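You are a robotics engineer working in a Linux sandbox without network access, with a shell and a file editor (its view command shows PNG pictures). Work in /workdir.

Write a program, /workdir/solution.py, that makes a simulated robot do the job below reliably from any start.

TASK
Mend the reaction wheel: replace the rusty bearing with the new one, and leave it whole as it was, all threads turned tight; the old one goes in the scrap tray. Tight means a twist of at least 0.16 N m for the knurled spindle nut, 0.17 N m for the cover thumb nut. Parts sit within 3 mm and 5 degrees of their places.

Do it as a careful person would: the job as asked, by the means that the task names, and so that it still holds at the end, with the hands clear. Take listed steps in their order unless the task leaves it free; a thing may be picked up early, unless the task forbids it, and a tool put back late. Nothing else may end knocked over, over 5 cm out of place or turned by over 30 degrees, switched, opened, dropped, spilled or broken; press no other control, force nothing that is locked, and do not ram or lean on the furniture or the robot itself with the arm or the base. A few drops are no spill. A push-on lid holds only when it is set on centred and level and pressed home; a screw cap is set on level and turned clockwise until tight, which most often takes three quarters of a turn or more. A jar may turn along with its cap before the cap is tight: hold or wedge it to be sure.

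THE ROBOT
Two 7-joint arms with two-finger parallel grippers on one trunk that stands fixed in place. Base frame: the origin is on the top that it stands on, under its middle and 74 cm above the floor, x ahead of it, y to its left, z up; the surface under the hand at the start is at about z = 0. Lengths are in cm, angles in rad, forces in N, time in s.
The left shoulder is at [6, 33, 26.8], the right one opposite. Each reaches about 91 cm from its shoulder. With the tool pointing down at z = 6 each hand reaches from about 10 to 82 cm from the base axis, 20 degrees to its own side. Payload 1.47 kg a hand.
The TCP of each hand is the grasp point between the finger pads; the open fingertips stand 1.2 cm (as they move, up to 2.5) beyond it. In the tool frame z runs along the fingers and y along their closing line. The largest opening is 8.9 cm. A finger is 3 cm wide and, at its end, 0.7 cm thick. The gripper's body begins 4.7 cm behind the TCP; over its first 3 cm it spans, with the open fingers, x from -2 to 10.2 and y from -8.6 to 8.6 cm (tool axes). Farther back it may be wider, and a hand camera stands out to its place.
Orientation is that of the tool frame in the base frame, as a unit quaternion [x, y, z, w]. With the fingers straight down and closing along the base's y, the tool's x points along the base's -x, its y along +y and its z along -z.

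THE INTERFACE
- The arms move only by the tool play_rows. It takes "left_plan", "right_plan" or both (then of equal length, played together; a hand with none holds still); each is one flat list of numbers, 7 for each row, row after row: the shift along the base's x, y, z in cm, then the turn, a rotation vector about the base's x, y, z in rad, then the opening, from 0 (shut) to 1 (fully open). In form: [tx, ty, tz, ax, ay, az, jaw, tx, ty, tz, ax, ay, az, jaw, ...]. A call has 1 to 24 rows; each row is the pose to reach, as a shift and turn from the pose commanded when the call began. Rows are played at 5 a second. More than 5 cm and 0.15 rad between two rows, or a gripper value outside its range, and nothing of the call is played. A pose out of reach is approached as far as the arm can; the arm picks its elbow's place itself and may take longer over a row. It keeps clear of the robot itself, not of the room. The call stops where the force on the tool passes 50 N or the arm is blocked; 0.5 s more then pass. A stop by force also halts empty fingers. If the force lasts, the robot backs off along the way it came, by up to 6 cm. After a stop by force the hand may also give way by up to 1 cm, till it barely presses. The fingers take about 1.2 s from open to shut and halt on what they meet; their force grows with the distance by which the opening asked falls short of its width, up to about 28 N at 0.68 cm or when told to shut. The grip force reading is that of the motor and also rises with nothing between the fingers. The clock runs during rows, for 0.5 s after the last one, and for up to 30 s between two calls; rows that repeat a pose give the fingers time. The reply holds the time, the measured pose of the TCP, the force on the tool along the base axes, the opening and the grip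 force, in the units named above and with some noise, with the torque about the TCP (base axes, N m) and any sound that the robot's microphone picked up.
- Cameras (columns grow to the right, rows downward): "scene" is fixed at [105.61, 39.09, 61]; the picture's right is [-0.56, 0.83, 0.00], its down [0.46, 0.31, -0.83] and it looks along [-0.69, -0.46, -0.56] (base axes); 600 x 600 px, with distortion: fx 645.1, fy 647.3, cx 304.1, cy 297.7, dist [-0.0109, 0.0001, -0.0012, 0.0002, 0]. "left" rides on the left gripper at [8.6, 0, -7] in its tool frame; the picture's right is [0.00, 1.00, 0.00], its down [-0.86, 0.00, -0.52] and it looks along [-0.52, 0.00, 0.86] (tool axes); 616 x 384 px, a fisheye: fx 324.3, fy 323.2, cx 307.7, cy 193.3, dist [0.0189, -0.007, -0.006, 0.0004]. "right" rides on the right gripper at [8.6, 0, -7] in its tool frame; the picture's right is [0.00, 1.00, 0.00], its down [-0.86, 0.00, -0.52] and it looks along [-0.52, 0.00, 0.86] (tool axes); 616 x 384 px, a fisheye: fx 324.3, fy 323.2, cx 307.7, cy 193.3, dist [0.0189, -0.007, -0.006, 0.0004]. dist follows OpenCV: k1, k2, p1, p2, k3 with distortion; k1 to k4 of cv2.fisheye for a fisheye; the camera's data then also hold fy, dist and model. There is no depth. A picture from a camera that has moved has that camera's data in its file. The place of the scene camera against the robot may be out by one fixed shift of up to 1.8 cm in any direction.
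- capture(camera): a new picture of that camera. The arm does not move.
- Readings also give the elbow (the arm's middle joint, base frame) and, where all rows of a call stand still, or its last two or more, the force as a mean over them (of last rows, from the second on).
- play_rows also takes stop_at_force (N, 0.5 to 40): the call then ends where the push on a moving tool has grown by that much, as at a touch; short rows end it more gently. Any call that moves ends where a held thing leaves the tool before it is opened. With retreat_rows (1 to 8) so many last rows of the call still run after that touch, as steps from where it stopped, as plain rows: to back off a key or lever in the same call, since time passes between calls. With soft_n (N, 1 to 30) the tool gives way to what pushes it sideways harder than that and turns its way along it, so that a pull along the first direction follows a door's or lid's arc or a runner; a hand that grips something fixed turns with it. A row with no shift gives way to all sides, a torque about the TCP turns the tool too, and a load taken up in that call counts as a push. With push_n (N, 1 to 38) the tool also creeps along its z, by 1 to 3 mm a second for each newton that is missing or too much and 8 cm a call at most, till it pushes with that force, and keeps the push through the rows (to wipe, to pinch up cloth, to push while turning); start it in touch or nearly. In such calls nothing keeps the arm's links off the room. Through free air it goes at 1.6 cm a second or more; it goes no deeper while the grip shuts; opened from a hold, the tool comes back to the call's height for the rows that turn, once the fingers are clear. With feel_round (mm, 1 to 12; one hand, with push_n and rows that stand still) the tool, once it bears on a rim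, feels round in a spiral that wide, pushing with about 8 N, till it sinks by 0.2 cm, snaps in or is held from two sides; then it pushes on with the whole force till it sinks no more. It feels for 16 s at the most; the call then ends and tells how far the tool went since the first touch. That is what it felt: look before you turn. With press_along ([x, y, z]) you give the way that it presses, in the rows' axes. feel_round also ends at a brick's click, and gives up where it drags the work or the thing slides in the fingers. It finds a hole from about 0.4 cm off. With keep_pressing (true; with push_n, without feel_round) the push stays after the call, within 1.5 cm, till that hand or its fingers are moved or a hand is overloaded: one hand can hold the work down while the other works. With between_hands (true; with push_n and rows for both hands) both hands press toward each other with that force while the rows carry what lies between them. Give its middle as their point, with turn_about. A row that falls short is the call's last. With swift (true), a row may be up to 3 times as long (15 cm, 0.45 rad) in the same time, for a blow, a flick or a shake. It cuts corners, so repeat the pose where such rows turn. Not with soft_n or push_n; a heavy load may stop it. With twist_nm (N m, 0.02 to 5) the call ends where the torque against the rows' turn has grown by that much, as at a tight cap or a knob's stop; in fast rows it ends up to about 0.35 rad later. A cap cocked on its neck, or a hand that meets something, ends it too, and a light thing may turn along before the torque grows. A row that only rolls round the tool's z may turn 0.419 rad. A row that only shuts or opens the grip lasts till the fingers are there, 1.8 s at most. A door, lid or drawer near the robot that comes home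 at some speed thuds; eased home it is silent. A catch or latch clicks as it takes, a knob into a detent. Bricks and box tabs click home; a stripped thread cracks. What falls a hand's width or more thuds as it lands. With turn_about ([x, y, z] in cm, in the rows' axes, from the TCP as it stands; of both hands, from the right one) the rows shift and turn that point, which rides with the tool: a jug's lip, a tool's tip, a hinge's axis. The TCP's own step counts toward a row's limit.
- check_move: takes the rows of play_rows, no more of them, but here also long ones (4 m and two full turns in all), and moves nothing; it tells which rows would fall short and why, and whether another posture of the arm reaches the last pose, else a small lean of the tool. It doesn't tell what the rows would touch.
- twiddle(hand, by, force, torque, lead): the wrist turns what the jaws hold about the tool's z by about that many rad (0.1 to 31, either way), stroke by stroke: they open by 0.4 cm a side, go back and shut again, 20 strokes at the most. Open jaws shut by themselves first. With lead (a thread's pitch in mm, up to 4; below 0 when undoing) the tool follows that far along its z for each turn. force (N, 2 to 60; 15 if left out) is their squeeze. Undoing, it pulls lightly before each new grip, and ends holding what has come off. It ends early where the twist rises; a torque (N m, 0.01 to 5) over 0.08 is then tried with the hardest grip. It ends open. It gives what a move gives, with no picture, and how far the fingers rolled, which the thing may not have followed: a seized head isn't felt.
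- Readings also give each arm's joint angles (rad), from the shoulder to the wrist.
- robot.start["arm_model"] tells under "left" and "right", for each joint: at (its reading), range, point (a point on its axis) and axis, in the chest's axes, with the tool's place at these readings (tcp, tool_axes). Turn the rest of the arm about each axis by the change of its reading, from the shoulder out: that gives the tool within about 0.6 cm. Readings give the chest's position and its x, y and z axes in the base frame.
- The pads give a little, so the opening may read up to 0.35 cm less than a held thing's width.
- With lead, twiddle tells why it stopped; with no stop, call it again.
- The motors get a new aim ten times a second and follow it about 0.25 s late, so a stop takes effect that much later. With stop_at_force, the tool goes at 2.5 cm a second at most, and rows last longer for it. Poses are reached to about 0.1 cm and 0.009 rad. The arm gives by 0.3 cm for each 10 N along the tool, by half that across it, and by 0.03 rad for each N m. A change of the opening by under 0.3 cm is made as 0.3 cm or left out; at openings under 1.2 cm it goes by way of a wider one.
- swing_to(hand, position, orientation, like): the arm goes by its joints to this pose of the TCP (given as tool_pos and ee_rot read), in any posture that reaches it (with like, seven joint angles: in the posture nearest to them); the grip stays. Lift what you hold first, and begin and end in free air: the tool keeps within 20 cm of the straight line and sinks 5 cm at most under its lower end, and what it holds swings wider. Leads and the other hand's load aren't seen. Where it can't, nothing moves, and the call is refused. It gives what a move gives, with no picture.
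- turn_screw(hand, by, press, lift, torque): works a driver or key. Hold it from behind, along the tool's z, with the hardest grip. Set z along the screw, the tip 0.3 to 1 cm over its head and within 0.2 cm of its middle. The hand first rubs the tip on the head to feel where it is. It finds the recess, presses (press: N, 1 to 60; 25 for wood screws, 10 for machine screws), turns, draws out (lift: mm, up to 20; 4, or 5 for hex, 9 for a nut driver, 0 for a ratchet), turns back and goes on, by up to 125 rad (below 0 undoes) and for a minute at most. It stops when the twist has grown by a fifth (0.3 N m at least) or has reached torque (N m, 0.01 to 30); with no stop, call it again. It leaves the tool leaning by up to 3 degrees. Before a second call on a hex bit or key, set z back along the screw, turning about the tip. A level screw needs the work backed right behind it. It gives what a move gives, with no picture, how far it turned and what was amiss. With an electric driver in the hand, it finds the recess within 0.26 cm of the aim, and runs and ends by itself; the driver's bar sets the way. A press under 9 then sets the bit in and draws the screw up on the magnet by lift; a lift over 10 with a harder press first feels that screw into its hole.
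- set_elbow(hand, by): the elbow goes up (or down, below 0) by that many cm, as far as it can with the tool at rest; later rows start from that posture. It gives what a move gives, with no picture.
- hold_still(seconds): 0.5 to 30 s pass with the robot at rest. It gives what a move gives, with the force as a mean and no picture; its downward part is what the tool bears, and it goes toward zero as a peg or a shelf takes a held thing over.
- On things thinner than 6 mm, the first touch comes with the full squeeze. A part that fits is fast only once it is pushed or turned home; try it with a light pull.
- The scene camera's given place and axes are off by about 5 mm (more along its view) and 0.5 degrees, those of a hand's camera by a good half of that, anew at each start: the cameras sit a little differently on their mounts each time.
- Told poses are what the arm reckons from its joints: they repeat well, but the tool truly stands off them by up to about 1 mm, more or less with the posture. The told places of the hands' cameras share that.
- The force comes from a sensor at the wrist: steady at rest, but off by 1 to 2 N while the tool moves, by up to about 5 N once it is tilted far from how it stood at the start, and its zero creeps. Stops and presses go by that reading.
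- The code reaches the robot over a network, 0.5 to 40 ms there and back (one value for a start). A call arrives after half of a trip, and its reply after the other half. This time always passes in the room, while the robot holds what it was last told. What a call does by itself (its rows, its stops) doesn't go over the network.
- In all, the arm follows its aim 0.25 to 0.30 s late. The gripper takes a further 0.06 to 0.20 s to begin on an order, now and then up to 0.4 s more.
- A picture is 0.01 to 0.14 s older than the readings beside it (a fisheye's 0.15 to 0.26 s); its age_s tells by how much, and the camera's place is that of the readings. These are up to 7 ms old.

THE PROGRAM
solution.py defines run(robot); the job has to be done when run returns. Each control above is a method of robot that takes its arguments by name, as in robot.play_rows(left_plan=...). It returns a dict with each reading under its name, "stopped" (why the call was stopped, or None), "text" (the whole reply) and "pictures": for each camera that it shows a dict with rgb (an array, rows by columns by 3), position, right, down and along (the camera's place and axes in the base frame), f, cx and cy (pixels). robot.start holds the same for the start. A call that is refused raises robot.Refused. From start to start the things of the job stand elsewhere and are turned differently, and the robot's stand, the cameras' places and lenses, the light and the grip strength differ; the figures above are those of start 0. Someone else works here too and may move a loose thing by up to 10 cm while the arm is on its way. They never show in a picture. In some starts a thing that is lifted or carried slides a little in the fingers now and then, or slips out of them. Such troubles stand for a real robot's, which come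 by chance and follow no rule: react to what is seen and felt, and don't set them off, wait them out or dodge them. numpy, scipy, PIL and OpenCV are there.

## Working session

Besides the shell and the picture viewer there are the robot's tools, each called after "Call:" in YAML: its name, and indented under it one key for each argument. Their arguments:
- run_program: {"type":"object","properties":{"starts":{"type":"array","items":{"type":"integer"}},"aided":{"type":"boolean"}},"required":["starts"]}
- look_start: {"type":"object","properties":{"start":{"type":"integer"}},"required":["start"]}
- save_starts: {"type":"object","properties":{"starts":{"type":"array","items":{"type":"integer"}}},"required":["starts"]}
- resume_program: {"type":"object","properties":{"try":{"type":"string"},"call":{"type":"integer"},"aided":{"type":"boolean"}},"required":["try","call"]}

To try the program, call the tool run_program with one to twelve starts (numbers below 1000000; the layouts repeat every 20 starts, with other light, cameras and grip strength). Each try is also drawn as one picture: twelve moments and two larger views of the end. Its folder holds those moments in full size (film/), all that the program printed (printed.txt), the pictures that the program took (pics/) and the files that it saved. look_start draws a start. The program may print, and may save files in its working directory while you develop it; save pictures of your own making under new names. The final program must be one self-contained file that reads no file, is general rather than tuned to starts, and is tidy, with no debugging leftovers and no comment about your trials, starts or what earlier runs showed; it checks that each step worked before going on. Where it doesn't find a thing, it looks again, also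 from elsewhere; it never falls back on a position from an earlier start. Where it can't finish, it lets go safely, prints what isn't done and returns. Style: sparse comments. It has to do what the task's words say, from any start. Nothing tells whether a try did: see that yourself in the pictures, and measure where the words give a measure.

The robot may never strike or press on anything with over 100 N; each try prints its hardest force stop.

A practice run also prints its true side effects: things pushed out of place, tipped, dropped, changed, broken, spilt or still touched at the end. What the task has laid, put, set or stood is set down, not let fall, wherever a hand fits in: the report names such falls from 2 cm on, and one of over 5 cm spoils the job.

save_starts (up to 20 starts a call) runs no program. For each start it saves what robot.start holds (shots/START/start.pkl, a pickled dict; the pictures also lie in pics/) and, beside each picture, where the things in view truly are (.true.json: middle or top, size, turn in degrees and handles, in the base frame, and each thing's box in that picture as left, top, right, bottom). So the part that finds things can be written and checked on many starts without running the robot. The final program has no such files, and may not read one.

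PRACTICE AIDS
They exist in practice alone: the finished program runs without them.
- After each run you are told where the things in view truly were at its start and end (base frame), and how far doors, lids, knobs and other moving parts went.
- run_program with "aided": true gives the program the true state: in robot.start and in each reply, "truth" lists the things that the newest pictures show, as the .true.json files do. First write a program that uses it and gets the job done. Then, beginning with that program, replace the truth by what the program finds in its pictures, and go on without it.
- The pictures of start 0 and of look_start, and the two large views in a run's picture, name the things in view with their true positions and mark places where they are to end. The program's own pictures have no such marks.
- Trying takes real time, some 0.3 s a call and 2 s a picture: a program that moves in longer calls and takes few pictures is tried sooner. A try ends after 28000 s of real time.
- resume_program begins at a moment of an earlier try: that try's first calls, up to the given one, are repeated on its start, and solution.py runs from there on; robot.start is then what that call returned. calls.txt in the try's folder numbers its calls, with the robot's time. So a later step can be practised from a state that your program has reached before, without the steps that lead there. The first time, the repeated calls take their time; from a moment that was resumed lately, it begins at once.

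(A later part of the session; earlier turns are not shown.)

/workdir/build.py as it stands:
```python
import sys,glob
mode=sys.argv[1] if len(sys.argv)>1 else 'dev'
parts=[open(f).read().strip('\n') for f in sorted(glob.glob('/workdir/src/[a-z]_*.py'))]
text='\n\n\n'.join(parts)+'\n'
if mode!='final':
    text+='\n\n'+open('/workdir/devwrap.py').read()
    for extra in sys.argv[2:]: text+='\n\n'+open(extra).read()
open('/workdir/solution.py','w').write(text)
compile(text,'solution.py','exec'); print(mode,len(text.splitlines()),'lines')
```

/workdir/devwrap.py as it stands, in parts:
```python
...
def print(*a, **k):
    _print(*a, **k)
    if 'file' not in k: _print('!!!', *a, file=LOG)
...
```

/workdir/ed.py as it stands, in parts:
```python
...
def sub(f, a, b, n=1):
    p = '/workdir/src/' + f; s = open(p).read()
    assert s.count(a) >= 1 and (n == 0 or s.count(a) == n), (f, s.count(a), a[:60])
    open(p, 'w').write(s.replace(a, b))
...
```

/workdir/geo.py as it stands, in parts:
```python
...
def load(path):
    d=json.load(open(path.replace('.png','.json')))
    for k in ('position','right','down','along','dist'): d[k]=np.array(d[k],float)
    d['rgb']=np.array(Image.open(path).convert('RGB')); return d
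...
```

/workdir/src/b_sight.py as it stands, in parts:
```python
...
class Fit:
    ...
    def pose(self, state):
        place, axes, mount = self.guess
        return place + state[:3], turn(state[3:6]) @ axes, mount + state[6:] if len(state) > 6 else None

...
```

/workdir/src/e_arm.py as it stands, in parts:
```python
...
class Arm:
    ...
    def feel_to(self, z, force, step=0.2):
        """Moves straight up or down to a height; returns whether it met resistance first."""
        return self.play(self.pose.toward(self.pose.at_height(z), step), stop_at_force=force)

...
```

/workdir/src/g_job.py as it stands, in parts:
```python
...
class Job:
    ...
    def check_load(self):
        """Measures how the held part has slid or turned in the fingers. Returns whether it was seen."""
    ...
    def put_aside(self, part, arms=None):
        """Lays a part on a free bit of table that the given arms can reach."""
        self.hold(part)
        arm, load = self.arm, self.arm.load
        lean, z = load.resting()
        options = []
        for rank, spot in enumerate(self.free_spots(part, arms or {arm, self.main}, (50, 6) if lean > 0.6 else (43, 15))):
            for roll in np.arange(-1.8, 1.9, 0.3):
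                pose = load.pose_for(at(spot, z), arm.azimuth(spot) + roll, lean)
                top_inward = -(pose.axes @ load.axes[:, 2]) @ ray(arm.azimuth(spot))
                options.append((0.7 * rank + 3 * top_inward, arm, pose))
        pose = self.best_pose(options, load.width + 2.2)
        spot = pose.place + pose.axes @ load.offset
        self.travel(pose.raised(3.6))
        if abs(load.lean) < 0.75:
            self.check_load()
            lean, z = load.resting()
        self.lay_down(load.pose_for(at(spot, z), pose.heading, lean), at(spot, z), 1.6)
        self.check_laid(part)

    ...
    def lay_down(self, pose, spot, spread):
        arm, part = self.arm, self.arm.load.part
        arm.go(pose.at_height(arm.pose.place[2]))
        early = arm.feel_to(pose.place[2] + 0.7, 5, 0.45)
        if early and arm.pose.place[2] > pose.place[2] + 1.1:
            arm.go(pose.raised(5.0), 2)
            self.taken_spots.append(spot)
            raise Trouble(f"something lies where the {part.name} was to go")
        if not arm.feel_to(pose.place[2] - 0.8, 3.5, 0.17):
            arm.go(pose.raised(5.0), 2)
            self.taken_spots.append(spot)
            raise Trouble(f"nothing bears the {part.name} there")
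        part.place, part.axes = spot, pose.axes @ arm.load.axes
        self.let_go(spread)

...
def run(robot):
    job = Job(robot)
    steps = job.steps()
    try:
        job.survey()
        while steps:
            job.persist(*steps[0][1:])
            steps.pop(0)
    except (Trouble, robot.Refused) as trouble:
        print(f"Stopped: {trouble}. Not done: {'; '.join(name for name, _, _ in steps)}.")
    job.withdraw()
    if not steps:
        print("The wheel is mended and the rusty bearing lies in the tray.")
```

```bash
cd /workdir && cat src/d_parts.py; cat x_drop.py; cat drops.py; cat devwrap.py
```

```text
def outline(corners, z):
    return [((*a, z), (*b, z)) for a, b in zip(corners, corners[1:] + corners[:1])]


def round_shape(solids, circles):
    return Shape([(0, 0, *s) for s in solids], [(0, 0, *c) for c in circles], spacing=0.2)


def whole_shape(solids, circles):
    """A turned part as seen from any side."""
    rims = [(radius, z) for radius, *ends in solids for z in ends]
    return Shape([(0, 0, *s) for s in solids], [(0, 0, *c) for c in rims + circles], spacing=0.2, flanks=True)


EAR = [(5.5, 1.12), (7.95, 1.12), (7.95, -1.12), (5.5, -1.12)]
WHEEL = Shape(
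    solids=[(0, 0, 5.38, 0, 5.55), (0, 0, 2.25, 5.5, 8.5)]
    + [(s * STUD_SPAN, 0, 1.15, 6.3, 7.55) for s in EITHER]
    + [(s * x, 0, 1.35, 0, 5.55) for s in EITHER for x in (5.8, 6.9)],
    circles=[(0, 0, 5.43, 5.55), (0, 0, 2.3, 8.55)]
    + [(s * STUD_SPAN, 0, r, 7.6) for s in EITHER for r in (1.16, 0.315)]
    + [(s * 8.21, t * 5.7, 0.21, 1.05) for s in EITHER for t in EITHER],
    lines=outline([(8.97, 6.52), (-8.97, 6.52), (-8.97, -6.52), (8.97, -6.52)], 0.97))


class Part:
    """A loose part. Heights count from its underside; `place` is the middle of that underside.

    width, grip: the opening and the TCP's height that hold it; waist: the middle of its widest stretch;
    seat_z, start_z, entry_z: its height when fitted, on the start of its thread and on the tip of its pin;
    underside: edges that show only from below; ring_width: the width of a ring there that can be gripped.
    """

    pitch = ring_width = 0.0
    underside = None
    keyed = reversible = False

    def __init__(self):
        self.place, self.axes, self.seat = None, np.eye(3), None
        self.seated, self.unseen = False, 0

    @property
    def centre(self):
        return self.place + self.axes[:, 2] * self.height / 2

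    @property
    def tilt(self):
        return math.acos(np.clip(self.axes[2, 2], -1, 1))

    @property
    def large(self):
        return self.radius > 2

    @property
    def standing(self):
        return self.tilt < 0.01 and self.place[2] < 0.28

    @property
    def on_head(self):
        return self.tilt > 2.4

    def flipped(self, place, axes):
        return place + axes[:, 2] * self.height, axes * (1, -1, -1)

    def rest_at(self, fit):
        """Takes the fit's pose; where that is nearly upright, on its side or upside down, quite so."""
        centre, self.axes = fit.place + fit.axes[:, 2] * self.height / 2, fit.axes
        quarters = round(fit.tilt / (PI / 2))
        rest = quarters * PI / 2 - fit.tilt
        if abs(rest) < (0.08 if self.large else 0.22):
            self.axes = turn(rest * ray(bearing_of(fit.axes[:, 2]) + PI / 2)) @ fit.axes
            on_table = self.radius if quarters == 1 else self.height / 2
            centre = at(centre, on_table) if abs(centre[2] - on_table) < 0.28 else centre
        self.place = centre - self.axes[:, 2] * self.height / 2

    def on_axis(self, fit, wheel_yaw):
        """Whether this fit puts the part on its spindle or studs."""
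        twisted = self.keyed and abs(wrap(fit.yaw - wheel_yaw, PI)) > 0.05
        return gap(fit.place, self.seat) < 0.4 and fit.place[2] < self.entry_z - 0.1 and not twisted

    def skin(self, tone):
        """How well a colour suits the part's outside."""
        return self.colour(tone)

    def face(self):
        """Points on top of the part that have its colour."""
        radius, z = self.colour_ring
        return np.array([at(radius * ray(a), z) for a in np.arange(16) * PI / 8])


class ThumbNut(Part):
    name, radius, height, width, grip, waist = "thumb nut", 1.2, 2.0, 2.35, 2.95, 1.35
    seat_z, entry_z, start_z, pitch = 5.6, 6.8, 6.2, 0.1
    shape = round_shape([(1.15, 0.7, 2.0)], [(1.14, 2.0), (0.315, 2.0)])
    body = whole_shape([(0.65, 0, 0.7), (1.18, 0.7, 2.0)], [(0.42, 0), (0.315, 2.0)])
    underside = round_shape([(0.65, 0, 0.7), (1.18, 0.7, 2.0)], [(0.65, 0), (0.65, 0.7)])
    colour_ring = (0.8, 2.0)

    @staticmethod
    def colour(tone):
        return np.clip((tone[..., 0] - tone[..., 1:].max(-1) - 0.05) / 0.4, 0, 1) ** 0.5 * (
            tone[..., 1] - tone[..., 2] < 0.5 * (tone[..., 0] - tone[..., 1]))


class SpindleNut(Part):
    name, radius, height, width, grip, waist = "spindle nut", 1.4, 1.5, 2.77, 2.65, 0.86
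    seat_z, entry_z, start_z, pitch = 6.25, 7.3, 7.15, 0.15
    shape = round_shape([(1.35, 0, 1.5)], [(1.4, 1.5), (0.5, 1.5)])
    body = whole_shape([(0.85, 0, 0.23), (1.38, 0.23, 1.5)], [(0.61, 0), (0.5, 1.5)])
    underside = round_shape([(0.85, 0, 0.23), (1.38, 0.23, 1.5)], [(0.85, 0), (0.85, 0.23)])
    colour_ring = (0.95, 1.5)

    @staticmethod
    def colour(tone):
        return np.clip((0.6 - np.ptp(tone, axis=-1)) / 0.2, 0, 1)


class Cover(Part):
    name, radius, height, width, grip, waist = "cover", 7.9, 3.3, 4.95, 3.0, 0.18
    seat_z, entry_z, keyed = 5.2, 6.8, True
    shape = round_shape([(2.3, 0.4, 3.3)], [(5.43, 0.35), (2.3, 3.35)])
    ears = Shape(
        solids=shape.solids,
        circles=[(s * STUD_SPAN, 0, 0.335, 0.37) for s in EITHER],
        lines=[line for s in EITHER for line in outline([(s * x, y) for x, y in EAR], 0.37)[:3]],
        spacing=0.15)
    body = whole_shape([(5.43, 0, 0.35), (2.35, 0.35, 3.35)], [])
    colour_ring = (4.0, 0.4)
    colour = staticmethod(paleness)


class Flywheel(Part):
    name, radius, height, width, grip, waist = "flywheel", 4.5, 3.1, 3.59, 4.25, 0.8
    seat_z, entry_z, ring_width = 3.15, 7.3, 4.08
    shape = round_shape([(1.72, 1.6, 3.1)], [(4.52, 1.6), (1.72, 3.1), (0.55, 3.1)])
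    body = whole_shape([(4.52, 0, 1.6), (1.72, 1.6, 3.1)], [(0.55, 3.1), (3.7, 0)])
    underside = round_shape([(4.52, 0, 1.6)], [(3.7, 0)])
    colour_ring = (3.2, 1.6)

    @staticmethod
    def colour(tone):
        return np.clip((tone[..., 0] - tone[..., 2] - 0.3) / 0.4, 0, 1)


class Bearing(Part):
    radius, height, width, grip, waist = 1.6, 1.4, 3.19, 2.6, 0.7
    seat_z, entry_z, reversible = 3.0, 7.3, True
    shape = round_shape([(1.55, 0, 1.4)], [(1.6, 1.4), (1.37, 1.4), (0.84, 1.4), (0.57, 1.4)])
    body = whole_shape([(1.6, 0, 1.4)], [(radius, z) for radius in (1.37, 0.84, 0.57) for z in (0, 1.4)])
    colour_ring = (1.08, 1.4)


class NewBearing(Bearing):
    name = "new bearing"
    colour = staticmethod(blueness)

    def skin(self, tone):
        return np.maximum(blueness(tone), SpindleNut.colour(tone))


class OldBearing(Bearing):
    name = "rusty bearing"
    colour_ring = (1.5, 1.3)

    @staticmethod
    def colour(tone):
        return np.clip((tone[..., 0] - tone[..., 1]) / 0.15, 0, 1) * (1 - redness(tone) * 0.6)


def colour_share(shots, part, place, axes):
    views = [tones(shot, place + part.face() @ axes.T) for shot in shots]
    return sum((part.colour(tone) * seen).sum() for tone, seen in views) / (sum(seen.sum() for _, seen in views) + 1)


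def ring_score(shot, part, patch, base):
    """How well the edges round each point of the patch match the part's circles."""
    circles = [(radius, z) for x, y, radius, z in part.shape.circles if x == y == 0]
    total = 0.0
    for z in {z for _, z in circles}:
        tone, seen = tones(shot, patch.points(base + z))
        down, right = np.gradient(cv2.GaussianBlur(tone, (0, 0), 0.7), patch.step, axis=(0, 1))
        xx, yy, xy = (right * right).sum(-1), (down * down).sum(-1), (right * down).sum(-1)
        scale = seen / (xx + yy + 0.3)
        radii = [r for r, height in circles if height == z]
        x, y = patch.stencil(max(radii) + 2 * patch.step)
        far = np.hypot(x, y) + 1e-9
        rings = [np.maximum(1 - np.abs(far - r) / patch.step, 0) for r in radii]
        ring = sum(r / r.sum() for r in rings) / far ** 2
        for image, kernel in ((xx - yy, x * x - y * y), (2 * xy, 2 * x * y)):
            total = total + cv2.filter2D((image * scale).astype(np.float32), -1, (ring * kernel).astype(np.float32))
    return total / len(circles)


def with_ears(shots, part, fit, span=PI / 2):
    """The fit, turned to match the ears if the part has any; None where they do not show."""
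    if fit is None or not part.keyed:
        return fit
    ears = max((Fit(shots, part.ears, fit.place, fit.axes @ about_z(twist), [0.06, 0.06, 0.03, 0, 0, 0.04], (4, 3, 2, 1.5))
                for twist in np.arange(-span, span, 0.05)), key=lambda f: f.support * min(f.count / 30, 1))
    fit.axes, fit.yaw = ears.axes, ears.yaw
    return fit if ears.support > 0.35 else None


def find_standing(shots, part, near, span, bases, allowed, lift):
    """The fit of a part standing at one of the given heights within `span` of a point, or None."""
    patch = Patch(near, span + part.radius, 0.1 if span < 9 and not part.large else 0.14)
    options = []
    for base in bases:
        score = sum(ring_score(shot, part, patch, base) for shot in shots) / len(shots)
        radius, z = part.colour_ring
        tint = patch.ring_mean(patch.agreed(shots, base + z, part.colour), radius - 0.15, radius + 0.15)
        score = score * np.minimum(tint / 0.5, 1) * (patch.away(near) <= span)
        options += [(value, at(xy, base)) for xy, value in patch.peaks(score, 1.0, 4, 0.08)]
    options = [place for _, place in sorted(options, key=lambda o: -o[0]) if allowed(place + part.height / 2 * UP)]
    fits = [Fit(shots, part.shape, place, np.eye(3), [0.3, 0.3, lift, 0, 0, 0],
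                (4, 3, 2, 1.5) if part.large else (2.5, 2, 1.5)) for place in options[:4]]
    fits = [f for f in fits if f.support > 0.4 and f.count > 25 and colour_share(shots, part, f.place, f.axes) > 0.35]
    return with_ears(shots, part, max(fits, key=lambda f: f.support, default=None))


def blobs(shots, part, near, span):
    """Points in space round which all shots show a patch of the part's size and colour."""
    size = min(part.radius, 5.0)
    patch = Patch(near, span + 2 * size, max(0.2 * size, span / 80))
    found = []
    for z in np.arange(0.8, 9.1, max(0.7, 0.3 * size)):
        total, views = 0.0, 0
        for shot in shots:
            tone, seen = tones(shot, patch.points(z))
            core, halo = patch.ring_mean(tone, 0, 0.75 * size), patch.ring_mean(tone, 1.35 * size, 1.8 * size)
            unrest = np.sqrt(np.abs(patch.ring_mean(tone ** 2, 1.35 * size, 1.8 * size) - halo ** 2).sum(-1))
            contrast = np.sqrt(np.abs(patch.ring_mean(tone ** 2, 0, 0.75 * size) - 2 * core * halo + halo ** 2).sum(-1))
            score = patch.ring_mean(part.skin(tone), 0, 0.75 * size) * contrast / (contrast + unrest + 0.15)
            total, views = total + seen * np.log(score + 0.05), views + seen
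        score = np.exp((total - 0.7) / (views + 0.3)) * (patch.away(near) <= span) * (views > 1)
        found += [(value, at(xy, z)) for xy, value in patch.peaks(score, size, 8, 0.15)]
    kept = []
    for _, point in sorted(found, key=lambda f: -f[0]):
        if all(norm(point - other) > 0.9 * size for other in kept):
            kept.append(point)
    return kept


def outline_score(shots, part, centres, ups, margin):
    """For many poses at once: how sharply the pictures change across the part's outline, if that is above the table."""
    radii, heights = np.array([(radius, z - part.height / 2) for _, _, radius, z in part.body.circles]).T
    angles = np.arange(20) * PI / 10
    total, count = 0.0, 4.0
    for shot in shots:
        _, _, (_, right, down) = np.linalg.svd([centres.mean(0) - shot.eye])
        outward = np.outer(np.cos(angles), right) + np.outer(np.sin(angles), down)
        along = ups @ outward.T
        across = np.sqrt(np.maximum(1 - along ** 2, 1e-6))
        rim = (along[..., None] * heights + across[..., None] * radii).argmax(-1)
        points = (centres[:, None] + (heights[rim] - radii[rim] * along / across)[..., None] * ups[:, None]
                  + (radii[rim] / across)[..., None] * outward)
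        (inner, seen), (outer, _) = (tones(shot, points + s * margin * outward) for s in (-1, 1))
        edge = 1 - np.exp(-np.linalg.norm(inner - outer, axis=-1) / 0.35)
        total = total + (edge * (0.2 + 0.8 * part.skin(inner)) * seen).sum(1)
        count = count + seen.sum(1)
    lowest = centres[:, 2] + (ups[:, 2:] * heights - np.hypot(ups[:, :1], ups[:, 1:2]) * radii).min(1)
    return total / count + 0.4 * np.minimum(lowest + 0.15, 0)


def settle_outline(shots, part, centre):
    """Narrows a cloud of poses round a point down to the best few: (score, centre, up) each."""
    chance = np.random.default_rng(0)
    size = min(part.radius, 4.0)
    centres, ups = np.tile(centre, (30, 1)), UP * (part.large) * np.ones((30, 1))
    for spread in (0.4, 0.25, 0.15, 0.09, 0.06, 0.04):
        count = 40 if spread == 0.4 else 20
        centres = np.repeat(centres, count, 0) + chance.normal(0, 0.7 * spread * size, (30 * count, 3))
        ups = np.repeat(ups, count, 0) + chance.normal(0, 1.2 * spread, centres.shape)
        ups /= np.linalg.norm(ups, axis=1, keepdims=True)
        score = outline_score(shots, part, centres, ups, max(0.8 * spread * size, 0.13))
        best = np.argsort(-score)[:30]
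        centres, ups = centres[best], ups[best]
    return score[best[0]], centres[0], ups[0]


def frame_on(up):
    """The least turn that takes the vertical to this direction."""
    return turn(math.acos(np.clip(up[2], -1, 1)) * ray(bearing_of(up) + PI / 2))


def fit_body(shots, part, waist, up):
    return Fit(shots, part.body, waist - part.waist * up, frame_on(up), [0.3] * 3 + [0.15] * 3,
               (6, 4, 3, 2, 1.5) if part.large else (3, 2.5, 2, 1.5))


def shows_underside(shots, part, fit):
    return part.underside and Fit(shots, part.underside, fit.place, fit.axes, [0.05] * 3 + [0] * 3, (2, 1.5)).support > 0.3


def right_way_up(shots, part, waist, up):
    """The fit of a part whose axis is roughly known, but not which end of it is the top."""
    best = max((fit_body(shots, part, waist, u) for u in (up, -up, UP, -UP)), key=lambda f: f.support)
    twin = fit_body(shots, part, best.place + part.waist * best.axes[:, 2], -best.axes[:, 2])
    if part.reversible or abs(best.axes[2, 2]) < 0.3:
        return max(best, twin, key=lambda f: f.support)
    upright, on_head = sorted((best, twin), key=lambda f: f.tilt)
    return on_head if shows_underside(shots, part, on_head) else upright


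def find_fallen(shots, part, near, span, allowed):
    """The fit of a part that lies anyhow within `span` of a point, or None."""
    guesses = [settle_outline(shots, part, point) for point in [p for p in blobs(shots, part, near, span) if allowed(p)][:8]]
    fits = []
    for score, centre, up in sorted(guesses, key=lambda g: -g[0])[:3]:
        fit = right_way_up(shots, part, centre + (part.waist - part.height / 2) * up, up)
        if allowed(centre) and score > 0.35 and fit.support > 0.3:
            fits.append((score + fit.support, fit))
    return with_ears(shots, part, max(fits, key=lambda f: f[0])[1]) if fits else None


def fit_held(shots, part, shape, place, axes):
    """The fit of a part in the fingers, where it may have slid."""
    leeway = [0.2, 0.2, 0.4, 0.06, 0.06, 0] if part.large else [0.12, 0.12, 0.25, 0, 0, 0]
    fits = [Fit(shots, shape, place - slide * UP, axes, leeway, (7,) * part.large + (5, 4, 3, 2, 1.5))
            for slide in (0, -0.25, 0.25, 0.5, 0.75, 1.0)]
    return max(fits, key=lambda f: f.support - 0.08 * norm(f.place - place))
# drop tests: let go of carried parts at random moments
import random
RND = random.Random(); DROPPED = {}; DROP_P = [0.6]
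_real_travel = Job.travel
def _travel(self, goal, without=()):
    arm = self.arm
    step = traceback.extract_stack()
    key = (id(arm.load.part), 'on' if any(f.name == 'put_on' for f in step) else 'off') if arm.load else None
    if key and key not in DROPPED and gap(arm.pose.place, goal.place) > 6:
        DROPPED[key] = 1
        if RND.random() < DROP_P[0]:
            arm.tend_elbow(goal)
            rows = self.room.route(arm, goal, without)
            if rows:
                k = RND.randrange(0, min(len(rows), 20)); part = arm.load.part
                rows = (rows + rows[-1:] * 3)[:k + 3]; load, arm.load = arm.load, None
                arm.play(rows, [0] * k + [part.width + 2.5] * 3)
                log('   DROP', part.name, key[1], 'row', k, 'at', f2(rows[k].place), 'from wheel %.1f' % gap(rows[k].place, self.room.wheel))
                arm.load = load
                arm.play([arm.pose] * 2, [0, 0])
    return _real_travel(self, goal, without)
Job.travel = _travel
_rr = real_run
def real_run(robot):
    RND.seed(int(robot.start['left_tool_pos'][0] * 1000) + int(robot.start['right_tool_pos'][1] * 77000))
    _rr(robot)
import glob,pickle,re,sys,numpy as np
T={'thumb nut':'thumb nut','spindle nut':'spindle nut','cover':'wheel cover','flywheel':'flywheel','new bearing':'new bearing','rusty bearing':'rusty'}
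out={}
for d in sorted(glob.glob(f'/workdir/runs/{sys.argv[1]}_*')):
    try: S=pickle.load(open(d+'/shots.pkl','rb'))
    except Exception: continue
    n=0
    for l in open(d+'/log.txt'):
        m=re.match(r'(\d+) ',l)
        if m: n=int(m[1])
        m=re.match(r' +DROP (.*) (on|off) row (\d+) at \[(.*)\] from wheel (.*)',l)
        if m:
            p=np.array(m[4].split(),float); before=[s for s in S if s['n']<n][-1]
            others=[q[1] for q in before['parts'] if q[0]==m[1] and q[1] is not None] if m[1]=='thumb nut' else []
            c=[t for s in [s for s in S if s['n']>n][:6] for t in s['truth'] or [] if T[m[1]] in t['name'] and 'centre' in t and not (m[1]=='thumb nut' and t['centre'][2]>6)]
            t=min(c,key=lambda t:np.hypot(*(np.array(t['centre'])-p)[:2])-5*(t['tilt']>5),default=None)
            out.setdefault(m[1],[]).append('%s:%d z%.0f w%.0f->%s'%(d[-3:],n,p[2],float(m[5]),t and 't%d z%.1f d%.0f'%(t['tilt'],t['centre'][2],np.hypot(*(np.array(t['centre'])-p)[:2]))))
for k,v in out.items(): print(k,' | '.join(v))
# ---------------- development harness ----------------
import sys, time, pickle, traceback, os
np.set_printoptions(precision=2, suppress=True, linewidth=200)
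LOG = open('log.txt', 'w', buffering=1)
def log(*a): print(*a, file=LOG)
def f2(v, n=2): return '[' + ' '.join('%.*f' % (n, x) for x in v) + ']'
JOB = [None]; SHOTS = []; TRUTH = [None]
TNAME = {'thumb nut': 'thumb nut', 'spindle nut': 'spindle nut', 'cover': 'wheel cover', 'flywheel': 'flywheel', 'new bearing': 'new bearing', 'rusty bearing': 'rusty'}
def true_of(part, near):
    c = [t for t in TRUTH[0] or [] if TNAME[part.name] in t['name'] and 'centre' in t]
    if not c: return None
    t = min(c, key=lambda t: norm(np.array(t['centre']) - near))
    return np.array(t['centre']) - part.height / 2 * UP, t['yaw'], t['tilt']
def versus(part, place):
    t = true_of(part, place)
    return 'truth -' if t is None else 'err %s yaw %s tilt %s%s' % (f2(place - t[0]), t[1], t[2], ' BAD' if norm(place - t[0]) > 0.35 else '')
class Proxy:
    def __init__(s, robot):
        s._r, s.start, s.Refused, s.n, s.t0, s.seen = robot, robot.start, robot.Refused, 0, time.time(), set()
    def __getattr__(s, name):
        def call(**kw):
            s.n += 1
            who = '<'.join(f.name for f in traceback.extract_stack()[-2::-1] if not f.name.startswith('_') and f.name not in ('play', 'go', 'hold', 'rest', 'look', 'run', 'real_run', '_run_code', '_run_module', '_run_module_code', 'run_path', 'main', 'play_together', 'persist', '<module>', 'inner', '<genexpr>', '<listcomp>'))[:30]
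            try: o = getattr(s._r, name)(**kw)
            except s.Refused as e:
                log(s.n, name, who, 'REFUSED', str(e)[:300]); raise
            if name == 'check_move':
                if 'fall short' in o['text']: log(s.n, 'check', who, o['text'][:260].replace('\n', ' '))
                return o
            hands = [h for h in ('left', 'right') if h + '_plan' in kw or h == kw.get('hand') or name == 'hold_still' and h == JOB[0].arm.name]
            opts = {k: v for k, v in kw.items() if not k.endswith('_plan') and k not in ('camera', 'hand', 'seconds')}
            for h in hands:
                R = Rotation.from_quat(o[h + '_ee_rot']).as_matrix()
                log(s.n, '%.0f' % o['time_s'], h[0], who, len(kw.get(h + '_plan', ())) // 7 or name[:4], ' '.join('%s=%s' % (k[:5], v) for k, v in opts.items()), f2(o[h + '_tool_pos']), 'h%.2f' % bearing_of(R[:, 0]),
                    'l%.3f' % math.acos(min(1, -R[2, 2])), 'F' + f2(o.get(h + '_mean force', o[h + '_wrist_force']), 1), 'T' + f2(o[h + '_wrist_torque']), 'w%.2f' % o[h + '_grip_width'],
                    'j%.2f' % o[h + '_joint angles'][6], 'e%d' % o[h + '_elbow'][2], 'STOP ' + o['stopped'][:60] if o['stopped'] else '', 'REACH' if 'out of reach' in o['text'] else '',
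                    {k: str(v)[:160] for k, v in o.items() if not k.startswith(('left', 'right', 'chest', 'stop')) and k not in ('time_s', 'truth', 'pictures', 'text')} or '')
            kind = (name, tuple(sorted(opts)), (o['stopped'] or '')[:25])
            if kind not in s.seen and name != 'capture':
                s.seen.add(kind); open('texts.txt', 'a').write('== %d %s\n%s\n' % (s.n, kind, o['text']))
            if name == 'capture':
                TRUTH[0] = o.get('truth'); h = kw['camera']; job = JOB[0]
                if h != 'scene':
                    arm = job.arms[h == 'right']; place, axes = arm.place, arm.axes
                    SHOTS.append(dict(n=s.n, k=len(SHOTS), who=who, hand=h, place=place, axes=axes, width=arm.width, mount=arm.mount.copy(), truth=TRUTH[0],
                                      load=arm.load and (arm.load.part.name, arm.load.offset.copy(), arm.load.axes.copy()),
                                      parts=[(p.name, None if p.place is None else p.place.copy(), p.axes.copy(), p.seated) for p in job.room.parts],
                                      eye=np.array(o['pictures'][h]['position'])))
                    pickle.dump(SHOTS, open('shots.pkl', 'wb'))
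                    if arm.load and TRUTH[0]: log('   held', arm.load.part.name, 'offset', f2(arm.load.offset), versus(arm.load.part, place + axes @ arm.load.offset))
            return o
        return call
def spy(cls, name, after=None, before=None):
    real = getattr(cls, name)
    def inner(self, *a, **k):
        if before: before(self, *a, **k)
        out = real(self, *a, **k)
        if after: after(self, out, *a, **k)
        return out
    setattr(cls, name, inner)
spy(Job, '__init__', lambda s, out, *a: JOB.__setitem__(0, s))
spy(Job, 'sight', lambda s, fit, part, shots, near, span, *a, **k: log('   sight', part.name, 'shot', len(SHOTS) - 1, 'span', span, *(('at', f2(fit.place), 'yaw %.1f sup %.2f n %d' % (math.degrees(fit.yaw), fit.support, fit.count), versus(part, fit.place)) if fit else ('NONE', versus(part, np.array(near, float))))))
spy(Job, 'sight_fallen', lambda s, fit, part, shots, near, span: log('   fallen', part.name, 'shot', len(SHOTS) - 1, 'n', len(shots), 'span', span, *(('at', f2(part.centre), 'tilt %.0f sup %.2f' % (math.degrees(part.tilt), fit.support), versus(part, part.centre - part.height / 2 * UP)) if fit else ('NONE', versus(part, np.array(near, float))))))
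spy(Job, 'check_laid', lambda s, out, part: log('   laid', part.name, 'LOST' * (part in s.lost), 'tilt %.0f' % math.degrees(part.tilt), versus(part, part.centre - part.height / 2 * UP)))
spy(Job, 'check_load', lambda s, ok: log('   check_load', ok, 'shot', len(SHOTS) - 1, f2(s.arm.load.offset), 'lean %.3f' % s.arm.load.lean, versus(s.arm.load.part, s.arm.place + s.arm.axes @ s.arm.load.offset)))
spy(Job, 'check_seat', lambda s, out, part: log('   seat ok', part.name, versus(part, part.seat)))
spy(Job, 'calibrate', lambda s, out, *a: log('   calibrated', s.arm.name, f2(s.arm.mount, 3), 'wheel', f2(s.room.wheel), '%.1f' % math.degrees(s.room.wheel_yaw), versus(s.cover, s.cover.seat)))
spy(Job, 'survey', lambda s, out: log('   survey tray', s.room.tray, 'new', s.new.place, 'leaflet', s.room.leaflet and (s.room.leaflet.foot, s.room.leaflet.back), 'merits', [round(s.merit(a), 2) for a in s.arms]))
def _save(s, step, part):
    log('=== STEP', step.__name__, part.name, 'call', s.robot.n, 'real %.0f cpu %.0f' % (time.time() - s.robot.t0, time.process_time()))
    r = s.robot; s.robot = None
    for a in s.arms: a.robot = None
    try: pickle.dump(_plain(s), open('state_%d.pkl' % r.n, 'wb'))
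    except Exception as e: log('no pickle', repr(e))
    s.robot = r
    for a in s.arms: a.robot = r
import io
class _P(pickle.Pickler):
    def persistent_id(self, o): return o.__name__ if isinstance(o, type) and globals().get(o.__name__) is o and o.__module__ == __name__ else None
    def reducer_override(self, o):
        if type(o).__module__ == __name__ and not isinstance(o, type) and not callable(o): return (object.__new__, (type(o),), o.__dict__)
        return NotImplemented
class _U(pickle.Unpickler):
    def persistent_load(self, name): return globals()[name]
def _plain(o):
    b = io.BytesIO(); _P(b).dump(o); return b.getvalue()
def load_state(path): return _U(io.BytesIO(pickle.load(open(path, 'rb')))).load()
spy(Job, 'persist', None, _save)
_print = print
def print(*a, **k):
    _print(*a, **k)
    if 'file' not in k: _print('!!!', *a, file=LOG)
real_run = run
def run(robot):
    p = Proxy(robot)
    try: real_run(p)
    except Exception:
        log(traceback.format_exc()); _print(traceback.format_exc()[-300:])
    log('END calls', p.n, 'real %.0f cpu %.0f' % (time.time() - p.t0, time.process_time()))
```

```bash
cd /workdir && cat ed.py && cat > e14.py <<'EOF'
from ed import *
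sub('g_job', """        if abs(load.lean) < 0.75:
            self.check_load()""", """        if abs(load.lean) < 0.75 and arm.calibrated:
            self.check_load()""")
sub('g_job', "arm.feel_to(pose.place[2] - 0.8, 3.5, 0.17)", "arm.feel_to(pose.place[2] - 1.2, 3.5, 0.17)")
sub('g_job', """    except (Trouble, robot.Refused) as trouble:
        print(f"Stopped""", """    except Exception as trouble:
        print(f"Stopped""")
EOF
python3 e14.py; python3 build.py final; cat src/b_sight.py src/c_survey.py
```

```text
import re
def sub(f, a, b, n=1):
    p = '/workdir/src/' + f; s = open(p).read()
    assert s.count(a) >= 1 and (n == 0 or s.count(a) == n), (f, s.count(a), a[:60])
    open(p, 'w').write(s.replace(a, b))
def redef(f, name, text, cls=None):
    """replace a def (method or function) by name"""
    p = '/workdir/src/' + f; s = open(p).read()
    start = s.index('class ' + cls) if cls else 0
    m = re.compile(r'^( *)(?:@\w+\n *)?def %s\(' % name, re.M).search(s, start); assert m, name
    ind = m.group(1)
    e = re.compile(r'\n\n+(?= {0,%d}\S)' % len(ind)).search(s, m.end())
    end = e.start() if e else len(s.rstrip('\n'))
    text = text.strip('\n')
    s = s[:m.start()] + text + s[end:] if text else s[:m.start()] + (s[e.end():] if e else '')
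    open(p, 'w').write(s)
final 2079 lines
def finger_reach(width):
    """How far the fingertips stand beyond the TCP at this opening."""
    return 2.5 - 0.0165 * width ** 2


def sample(image, uv):
    """Bilinear look-up of an image at an array of pixel positions."""
    flat = uv.reshape(-1, 2).astype(np.float32)
    grid = np.resize(flat, (len(flat) // 1024 + 1, 1024, 2))
    out = cv2.remap(image, grid, None, cv2.INTER_LINEAR, borderMode=cv2.BORDER_REPLICATE)
    return out.reshape((-1,) + image.shape[2:])[:len(flat)].reshape(uv.shape[:-1] + image.shape[2:])


class Shot:
    """A hand camera picture. `mount` is that camera's shared pose correction (shift, turn)."""

    def __init__(self, picture, tool_place, tool_axes, width, mount):
        self.rgb = np.asarray(picture["rgb"])
        self.told_eye = np.array(picture["position"], float)
        self.axes = np.array([picture["right"], picture["down"], picture["along"]], float)
        self.focus = np.array([picture["f"], picture["fy"]])
        self.middle = np.array([picture["cx"], picture["cy"]])
        self.dist = np.array(picture["dist"], float)
        self.tool_place, self.tool_axes, self.width, self.mount = tool_place, tool_axes, width, mount
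        self.screen = None
        self.tone = cv2.GaussianBlur(np.log(self.rgb.astype(np.float32) + 15), (0, 0), 0.8)

    @property
    def eye(self):
        return self.told_eye + self.mount[:3] @ self.axes

    def project(self, points, mount=None):
        mount = self.mount if mount is None else mount
        q = ((points - self.told_eye) @ self.axes.T - mount[:3]) @ turn(mount[3:])
        off_axis = np.hypot(q[..., 0], q[..., 1]) + 1e-9
        angle = np.minimum(np.arctan2(off_axis, q[..., 2]), 1.4)
        bent = angle * np.polyval([*self.dist[::-1], 1.0], angle * angle)
        return self.middle + self.focus * q[..., :2] * (bent / off_axis)[..., None]

    def shows(self, points, uv):
        """Which points are inside the picture and not behind the fingers or the leaflet."""
        rows, cols = self.rgb.shape[:2]
        seen = (uv[..., 0] > 3) & (uv[..., 0] < cols - 4) & (uv[..., 1] > 3) & (uv[..., 1] < rows - 4)
        low = seen & (uv[..., 1] > 0.5 * rows)
        eye = (self.eye - self.tool_place) @ self.tool_axes
        way = (points[low] - self.eye) @ self.tool_axes
        mirror = np.where(way[:, 1:2] < 0, [1, -1, 1], [1, 1, 1])
        eye, way = eye * mirror, way * mirror
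        way[np.abs(way) < 1e-9] = 1e-9
        half, tip = self.width / 2, finger_reach(self.width)
        hidden = np.zeros(len(way), bool)
        for box in (((-1.6, half - 0.12, tip - 5.0), (1.6, half + 0.9, tip + 0.2)),
                    ((-1.7, half + 0.3, tip - 6.0), (1.7, half + 1.5, tip - 1.0)),
                    ((-2.0, half + 0.3, -8.0), (2.0, half + 2.2, tip - 4.0)),
                    ((-2.0, 1.2, -8.0), (2.0, 6.6, tip - 5.6))):
            ends = (np.array(box)[:, None] - eye) / way
            hidden |= ends.min(0).max(1) < np.minimum(ends.max(0).min(1), 1.0)
        seen[low] = ~hidden
        return seen & ~self.screen.hides(self.eye, points) if self.screen else seen

    def nearest_edges(self, uv, normals, reach):
        """Offset along each normal to the likeliest edge, and how clear that edge is (0 to 1)."""
        steps = np.arange(-reach - 1.5, reach + 1.6, 0.5)
        line = uv[:, None] + normals[:, None] * steps[:, None]
        side = normals[:, None, ::-1] * [1, -1]
        left, mid, right = (sample(self.tone, line + side * k) for k in (-1.2, 0, 1.2))
        profile = (left + mid + right) / 3
        across = np.linalg.norm(profile[:, 4:] - profile[:, :-4], axis=2) / 2
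        along = np.linalg.norm(left - right, axis=2)[:, 2:-2] / 2.4
        steps = steps[3:-3]
        before, here, after = across[:, :-2], across[:, 1:-1], across[:, 2:]
        clear = here ** 2 / (here ** 2 + 4 * along[:, 1:-1] ** 2 + 0.025 ** 2)
        merit = clear * here ** 0.4 * np.exp(-0.7 * (steps / reach) ** 2)
        merit[(here < before) | (here < after)] = 0
        pick = np.arange(len(uv)), merit.argmax(1)
        bend = np.minimum(before[pick] - 2 * here[pick] + after[pick], -1e-6)
        offset = steps[pick[1]] + np.clip(0.25 * (before[pick] - after[pick]) / bend, -0.25, 0.25)
        return offset, np.where(merit[pick] > 0, clear[pick], 0.0)


class Shape:
    """The edges of a thing in its own frame.

    solids: upright cylinders (x, y, radius, bottom, top); circles: (x, y, radius, z); lines: end pairs;
    flanks: whether the sides of the solids count as edges.
    """

    def __init__(self, solids=(), circles=(), lines=(), spacing=0.3, flanks=False):
        self.solids, self.circles, self.lines = list(solids), list(circles), list(lines)
        self.spacing, self.flanks = spacing, flanks

    def line(self, a, b):
        a, b = np.array(a, float), np.array(b, float)
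        count = max(2, round(norm(b - a) / self.spacing))
        share = (np.arange(count)[:, None] + 0.5) / count
        return a + (b - a) * share, np.tile((b - a) / norm(b - a), (count, 1))

    def circle(self, x, y, radius, z):
        angle = np.linspace(0, 2 * PI, int(np.clip(2 * PI * radius / self.spacing, 20, 72)), endpoint=False)
        cos, sin, nil = np.cos(angle), np.sin(angle), np.zeros_like(angle)
        return np.c_[x + radius * cos, y + radius * sin, nil + z], np.c_[-sin, cos, nil]

    def edges(self, eye):
        """Edge points and their directions, as far as the thing itself does not hide them."""
        pieces = [self.circle(*c) for c in self.circles] + [self.line(*ends) for ends in self.lines]
        for x, y, radius, bottom, top in self.solids * self.flanks:
            away = gap(eye, (x, y))
            for side in EITHER * (away > 3 * radius and top - bottom > 0.5):
                foot = (x, y, 0) + radius * ray(bearing_of(eye[:2] - (x, y)) + side * math.acos(radius / away))
                pieces.append(self.line(at(foot, bottom), at(foot, top)))
        points, ways = (np.concatenate(column) for column in zip(*pieces))
        sight = eye - points
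        sight[np.abs(sight) < 1e-9] = 1e-9
        free = np.ones(len(points), bool)
        for x, y, radius, bottom, top in self.solids:
            span = np.sort((np.array([bottom + 0.04, top - 0.04]) - points[:, 2:]) / sight[:, 2:], axis=1)
            start, end = np.maximum(span[:, 0], 0), span[:, 1]
            off, flat = points[:, :2] - (x, y), sight[:, :2]
            closest = np.clip(-(off * flat).sum(1) / (flat * flat).sum(1), start, end)
            free &= (end <= start) | (np.linalg.norm(off + flat * closest[:, None], axis=1) > radius - 0.02)
        return points[free], ways[free]


class Fit:
    """A shape's pose, fitted to the edges in some shots.

    leeway: how far the shift (3) and the turn (3) may stray from the guess; with 12 values the
    camera mount is fitted as well. `support` is the share of the visible edges that were found.
    """

    def __init__(self, shots, shape, place, axes, leeway, reaches=(5, 3, 2, 1.5)):
        self.guess = np.array(place, float), np.array(axes, float), shots[0].mount.copy()
        weight = 1 / np.maximum(leeway, 1e-4) ** 2
        state = np.zeros(len(weight))
        self.support, self.count = 0.0, 0
        for reach in reaches:
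            pieces = [self.measure(shot, shape, state, reach) for shot in shots]
            slope, offset, clear = (np.concatenate(column) for column in zip(*pieces))
            if len(offset) < 12:
                break
            step = np.zeros_like(state)
            for scale in np.maximum(np.array([0.6, 0.4, 0.25, 0.2, 0.2]) * reach, 0.45):
                trust = clear / (1 + ((offset - slope @ step) / scale) ** 2) ** 2 * 0.5
                step = np.linalg.solve(slope.T @ (slope * trust[:, None]) + np.diag(weight),
                                       slope.T @ (trust * offset) - weight * state)
            state += step
            self.support = float(np.mean(clear * (np.abs(offset - slope @ step) < 0.9)))
            self.count = len(offset)
        self.place, self.axes, self.mount = self.pose(state)
        self.yaw = bearing_of(self.axes[:, 0])
        self.tilt = math.acos(np.clip(self.axes[2, 2], -1, 1))

    def pose(self, state):
        place, axes, mount = self.guess
        return place + state[:3], turn(state[3:6]) @ axes, mount + state[6:] if len(state) > 6 else None

    def measure(self, shot, shape, state, reach):
        place, axes, mount = self.pose(state)
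        local, ways = shape.edges((shot.eye - place) @ axes)
        points = place + local @ axes.T
        uv = shot.project(points, mount)
        seen = shot.shows(points, uv)
        local, ways, points, uv = local[seen], ways[seen], points[seen], uv[seen]
        if not len(uv):
            return np.zeros((0, len(state))), np.zeros(0), np.zeros(0)
        normals = (shot.project(points + 0.01 * ways @ axes.T, mount) - uv)[:, ::-1] * [1, -1]
        normals /= np.linalg.norm(normals, axis=1, keepdims=True) + 1e-12
        slope = []
        for nudge in np.eye(len(state)) * 1e-4:
            place, axes, mount = self.pose(state + nudge)
            slope.append(((shot.project(place + local @ axes.T, mount) - uv) * normals).sum(1) / 1e-4)
        return (np.array(slope).T, *shot.nearest_edges(uv, normals, reach))


def redness(tone):
    return np.clip((tone[..., 0] - tone[..., 1:].max(-1) - 0.35) / 0.35, 0, 1)


def blueness(tone):
    return np.clip((tone[..., 2] - tone[..., 0] - 0.15) / 0.35, 0, 1)


def yellowness(tone):
    return np.clip((tone[..., :2].min(-1) - tone[..., 2] - 0.5) / 0.35, 0, 1)


def paleness(tone):
    return np.clip((tone.min(-1) - 4.2) / 0.4, 0, 1) * np.clip((0.5 - np.ptp(tone, axis=-1)) / 0.2, 0, 1)


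def tones(shot, points):
    uv = shot.project(points)
    return sample(shot.tone, uv), shot.shows(points, uv)


class Patch:
    """A square grid of level points, for looking at shots from straight above."""

    def __init__(self, centre, half, step):
        line = np.arange(-half, half + step / 2, step)
        self.xy = np.stack(np.meshgrid(centre[0] + line, centre[1] + line), -1)
        self.step = step

    def points(self, z):
        return np.dstack([self.xy, np.full(self.xy.shape[:2], z)])

    def away(self, point):
        return np.linalg.norm(self.xy - np.asarray(point)[:2], axis=-1)

    def stencil(self, radius):
        line = np.arange(-round(radius / self.step), round(radius / self.step) + 1) * self.step
        return np.meshgrid(line, line)

    def mean(self, image, stencil):
        stencil = stencil.astype(np.float32)
        return cv2.filter2D(image.astype(np.float32), -1, stencil / stencil.sum(), borderType=cv2.BORDER_CONSTANT)

    def ring_mean(self, image, inner, outer):
        radius = np.hypot(*self.stencil(outer))
        return self.mean(image, (radius >= inner) & (radius <= outer))

    def agreed(self, shots, z, colour):
        """A colour's score at each point, averaged over the shots that show the point."""
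        views = [tones(shot, self.points(z)) for shot in shots]
        return sum(colour(tone) * seen for tone, seen in views) / (sum(seen * 1.0 for _, seen in views) + 0.3)

    def peaks(self, score, apart, count, least):
        score, found = score.copy(), []
        while len(found) < count and score.max() > least:
            spot = np.unravel_index(score.argmax(), score.shape)
            found.append((self.xy[spot], float(score[spot])))
            score[self.away(self.xy[spot]) < apart] = least
        return found


def spot_wheel(shots):
    """Rough centre and stud direction of the closed wheel: two red nuts, white cover, blue plate."""
    patch = Patch((25, 0), 70, 0.5)
    red = patch.peaks(patch.ring_mean(patch.agreed(shots, 7.0, redness), 0, 1.1), 3, 25, 0.08)
    plate = np.array([(x, y, 1.0) for x in (-7.8, -6.5, 6.5, 7.8) for y in (-5.6, -4.4, 4.4, 5.6)])
    lid = np.array([at(4 * ray(a), 5.6) for a in np.arange(12) * PI / 6])
    nuts = np.array([at(s * STUD_SPAN * ray(0) + 0.7 * ray(a), 7.2) for s in (1, -1) for a in range(6)])
    best, best_score = None, 0.2
    for (a, _), (b, _) in itertools.combinations(red, 2):
        if abs(gap(a, b) - 2 * STUD_SPAN) > 1.6:
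            continue
        centre, yaw = at((a + b) / 2, 0), bearing_of(a - b)
        scores = []
        for shot in shots:
            score = 1.0
            for points, colour in ((plate, blueness), (lid, paleness), (nuts, redness)):
                tone, seen = tones(shot, centre + points @ about_z(yaw).T)
                score *= np.mean(colour(tone) * seen)
            scores.append(score)
        score = np.mean(sorted(scores)[-2:]) ** 0.5
        if score > best_score:
            best, best_score = (centre, yaw), score
    return best


def spot_tray(shots, near, span):
    """Centre and long direction of the yellow tray, or None."""
    patch = Patch(near, span + 9, 0.4 if span > 20 else 0.25)
    yellow = patch.agreed(shots, TRAY[2] - 0.7, yellowness)
    x, y = patch.stencil(9.5)
    best, best_score = None, 0.35
    for yaw in np.arange(0, PI, PI / 36):
        out = np.maximum(np.abs(x * math.cos(yaw) + y * math.sin(yaw)) - TRAY[0] / 2,
                         np.abs(y * math.cos(yaw) - x * math.sin(yaw)) - TRAY[1] / 2)
        rim = np.minimum(patch.mean(yellow, out < 0), patch.mean(yellow, np.abs(out + 0.7) < 0.7))
        score = (rim - 0.6 * patch.mean(yellow, np.abs(out - 0.9) < 0.7)) * (patch.away(near) < span)
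        for place, value in patch.peaks(score, 1, 1, best_score):
            best, best_score = (at(place, 0), yaw), value
    return best


def spot_blue_rings(shots, near, span):
    """Places on the table that look like the new bearing's blue seal, likeliest first."""
    patch = Patch(near, span, 0.3)
    total, views = 0.0, 0.5
    for shot in shots:
        tone, seen = tones(shot, patch.points(1.4))
        blue = blueness(tone)
        ring = patch.ring_mean(blue, 0.6, 1.35) - 1.5 * patch.ring_mean(blue, 2.0, 3.0)
        total = total + ndimage.maximum_filter(np.maximum(ring, 0) * seen, 3)
        views = views + seen
    return patch.peaks(ndimage.gaussian_filter(total / views, 1), 4, 4, 0.06)


class Leaflet:
    """The leaflet on its easel; `foot` is the middle of its front edge and `back` the way it leans."""

    WIDTH, DEPTH, HEIGHT, LEAN = 42.0, 19.6, 26.5, PI / 6
    # Darkness of the print along some lines, by their distance up the sheet; one digit per cm.
    PRINT = {23.5: "00235541000000111100000000000000000000000",
             21.0: "14788888753444655544202455541000014442000",
             18.5: "00012456302333333333333444444223322332333",
             16.0: "00000000002444434444200000000012223333222",
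             13.0: "24100011223510001267200000000011111111111",
             9.5: "00112221000032000000014432222116775446772",
             7.0: "01443334321132221232157887887426632222573",
             4.5: "12344444311234444441100011122126875456773",
             2.2: "11111111111111111111111111111111111111111"}

    def __init__(self, foot, back):
        self.foot, self.back = foot, back

    def distance(self, points):
        deep, side, z = np.moveaxis((points - self.foot) @ about_z(self.back), -1, 0)
        front = z * math.sin(self.LEAN) - deep * math.cos(self.LEAN)
        profile = np.maximum(np.maximum(front, z - self.HEIGHT), deep - self.DEPTH)
        return beyond(profile, np.abs(side) - self.WIDTH / 2)

    def hides(self, eye, points):
        """Which points are seen only through the sheet or lie on the easel's foot."""
        frame = about_z(self.back)
        eye, points = (eye - self.foot) @ frame, (points - self.foot) @ frame
        facing = np.array([-math.cos(self.LEAN), 0, math.sin(self.LEAN)])
        share = (eye @ facing) / ((eye - points) @ facing + 1e-9)
        hit = eye + (points - eye) * share[..., None]
        through = (share > 0) & (share < 1) & (np.abs(hit[..., 1]) < self.WIDTH / 2) & (hit[..., 2] < self.HEIGHT)
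        return through | ((np.abs(points[..., 1]) < self.WIDTH / 2) & (np.abs(points[..., 0] - self.DEPTH / 2) < self.DEPTH / 2))

    @classmethod
    def match(cls, shots, centre, back, depths, span):
        """Best likeness to the print, and its foot, among sheets that lean one way."""
        ink = -np.array([[float(c) for c in line] for line in cls.PRINT.values()], np.float32)
        across = np.arange(-span - 20, span + 21)
        depth, up, side = np.meshgrid(depths, list(cls.PRINT), across, indexing="ij")
        points = centre + np.stack([depth + up * math.sin(cls.LEAN), -side, up * math.cos(cls.LEAN)], -1) @ about_z(back).T
        facing = about_z(back) @ (-math.cos(cls.LEAN), 0, math.sin(cls.LEAN))
        shift = np.arange(len(across))[:, None] - np.arange(2 * span + 1)
        inside = ((shift >= 0) & (shift < ink.shape[1])) * np.ones((len(ink), 1, 1), np.float32)
        slid = (ink[:, np.clip(shift, 0, ink.shape[1] - 1)] * inside).reshape(-1, 2 * span + 1)
        inside = inside.reshape(slid.shape)
        total, weight = 0.0, 0.6 * ink.size
        for shot in shots:
            tone, seen = tones(shot, points)
            sight = shot.eye - points
            seen = (seen & (sight @ facing > 0.25 * np.linalg.norm(sight, axis=-1))).reshape(len(depths), -1) * 1.0
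            grey = tone.mean(-1).reshape(seen.shape) * seen
            count, greys, inks = seen @ inside + 1e-6, grey @ inside, seen @ slid
            spread = ((grey * grey) @ inside - greys ** 2 / count + 0.01 * count) * (seen @ slid ** 2 - inks ** 2 / count + count)
            total = total + (grey @ slid - greys * inks / count) / np.sqrt(spread) * count
            weight = weight + count
        score = total / weight
        i, j = np.unravel_index(score.argmax(), score.shape)
        return float(score[i, j]), centre + about_z(back) @ (depths[i], span - j, 0), back

    @classmethod
    def spot(cls, shots, centre, backs):
        _, foot, back = max((cls.match(shots, centre, b, np.arange(6, 33, 1.5), 22) for b in backs), key=lambda m: m[0])
        score, foot, back = max((cls.match(shots, foot, back + b, np.arange(-2, 2.1, 0.5), 3)
                                 for b in np.arange(-0.1, 0.11, 0.02)), key=lambda m: m[0])
        return cls(foot, back) if score > 0.3 else None


def bare_table(shots, patch, centre):
    """Which points of the patch are plain table top, as told by their colour and lack of edges."""
    for_bare = against = 0
    for shot in shots:
        tone, seen = tones(shot, patch.points(0.0))
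        tint = tone[..., ::2] - tone[..., 1:2]
        smooth = cv2.GaussianBlur(tone, (0, 0), 0.25 / patch.step)
        edge = np.hypot(*np.gradient(smooth, patch.step, axis=(0, 1))).max(-1)
        sure = seen & (np.abs(patch.away(centre) - 18) < 7) & (edge < 0.05)
        if sure.sum() * patch.step ** 2 < 100:
            continue
        seen &= patch.away(shot.eye) < 1.3 * shot.eye[2]
        plain = (np.linalg.norm(tint - np.median(tint[sure], axis=0), axis=-1) < 0.2) & (edge < 0.16)
        for_bare = for_bare + (seen & plain)
        against = against + (seen & ~plain)
    return np.broadcast_to(for_bare > 0.7 * against, patch.xy.shape[:2])

Traceback (most recent call last):
  File "/workdir/e14.py", line 2, in <module>
    sub('g_job', """        if abs(load.lean) < 0.75:
    ~~~^^^^^^^^^^^^^^^^^^^^^^^^^^^^^^^^^^^^^^^^^^^^^^
  File "/workdir/ed.py", line 3, in sub
    p = '/workdir/src/' + f; s = open(p).read()
                                 ~~~~^^^
FileNotFoundError: [Errno 2] No such file or directory: '/workdir/src/g_job'
```

```bash
cd /workdir && sed -i "s/'g_job'/'g_job.py'/g" e14.py && python3 e14.py; python3 build.py final; cp solution.py cand_035.py
```

```text
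final 2079 lines
```

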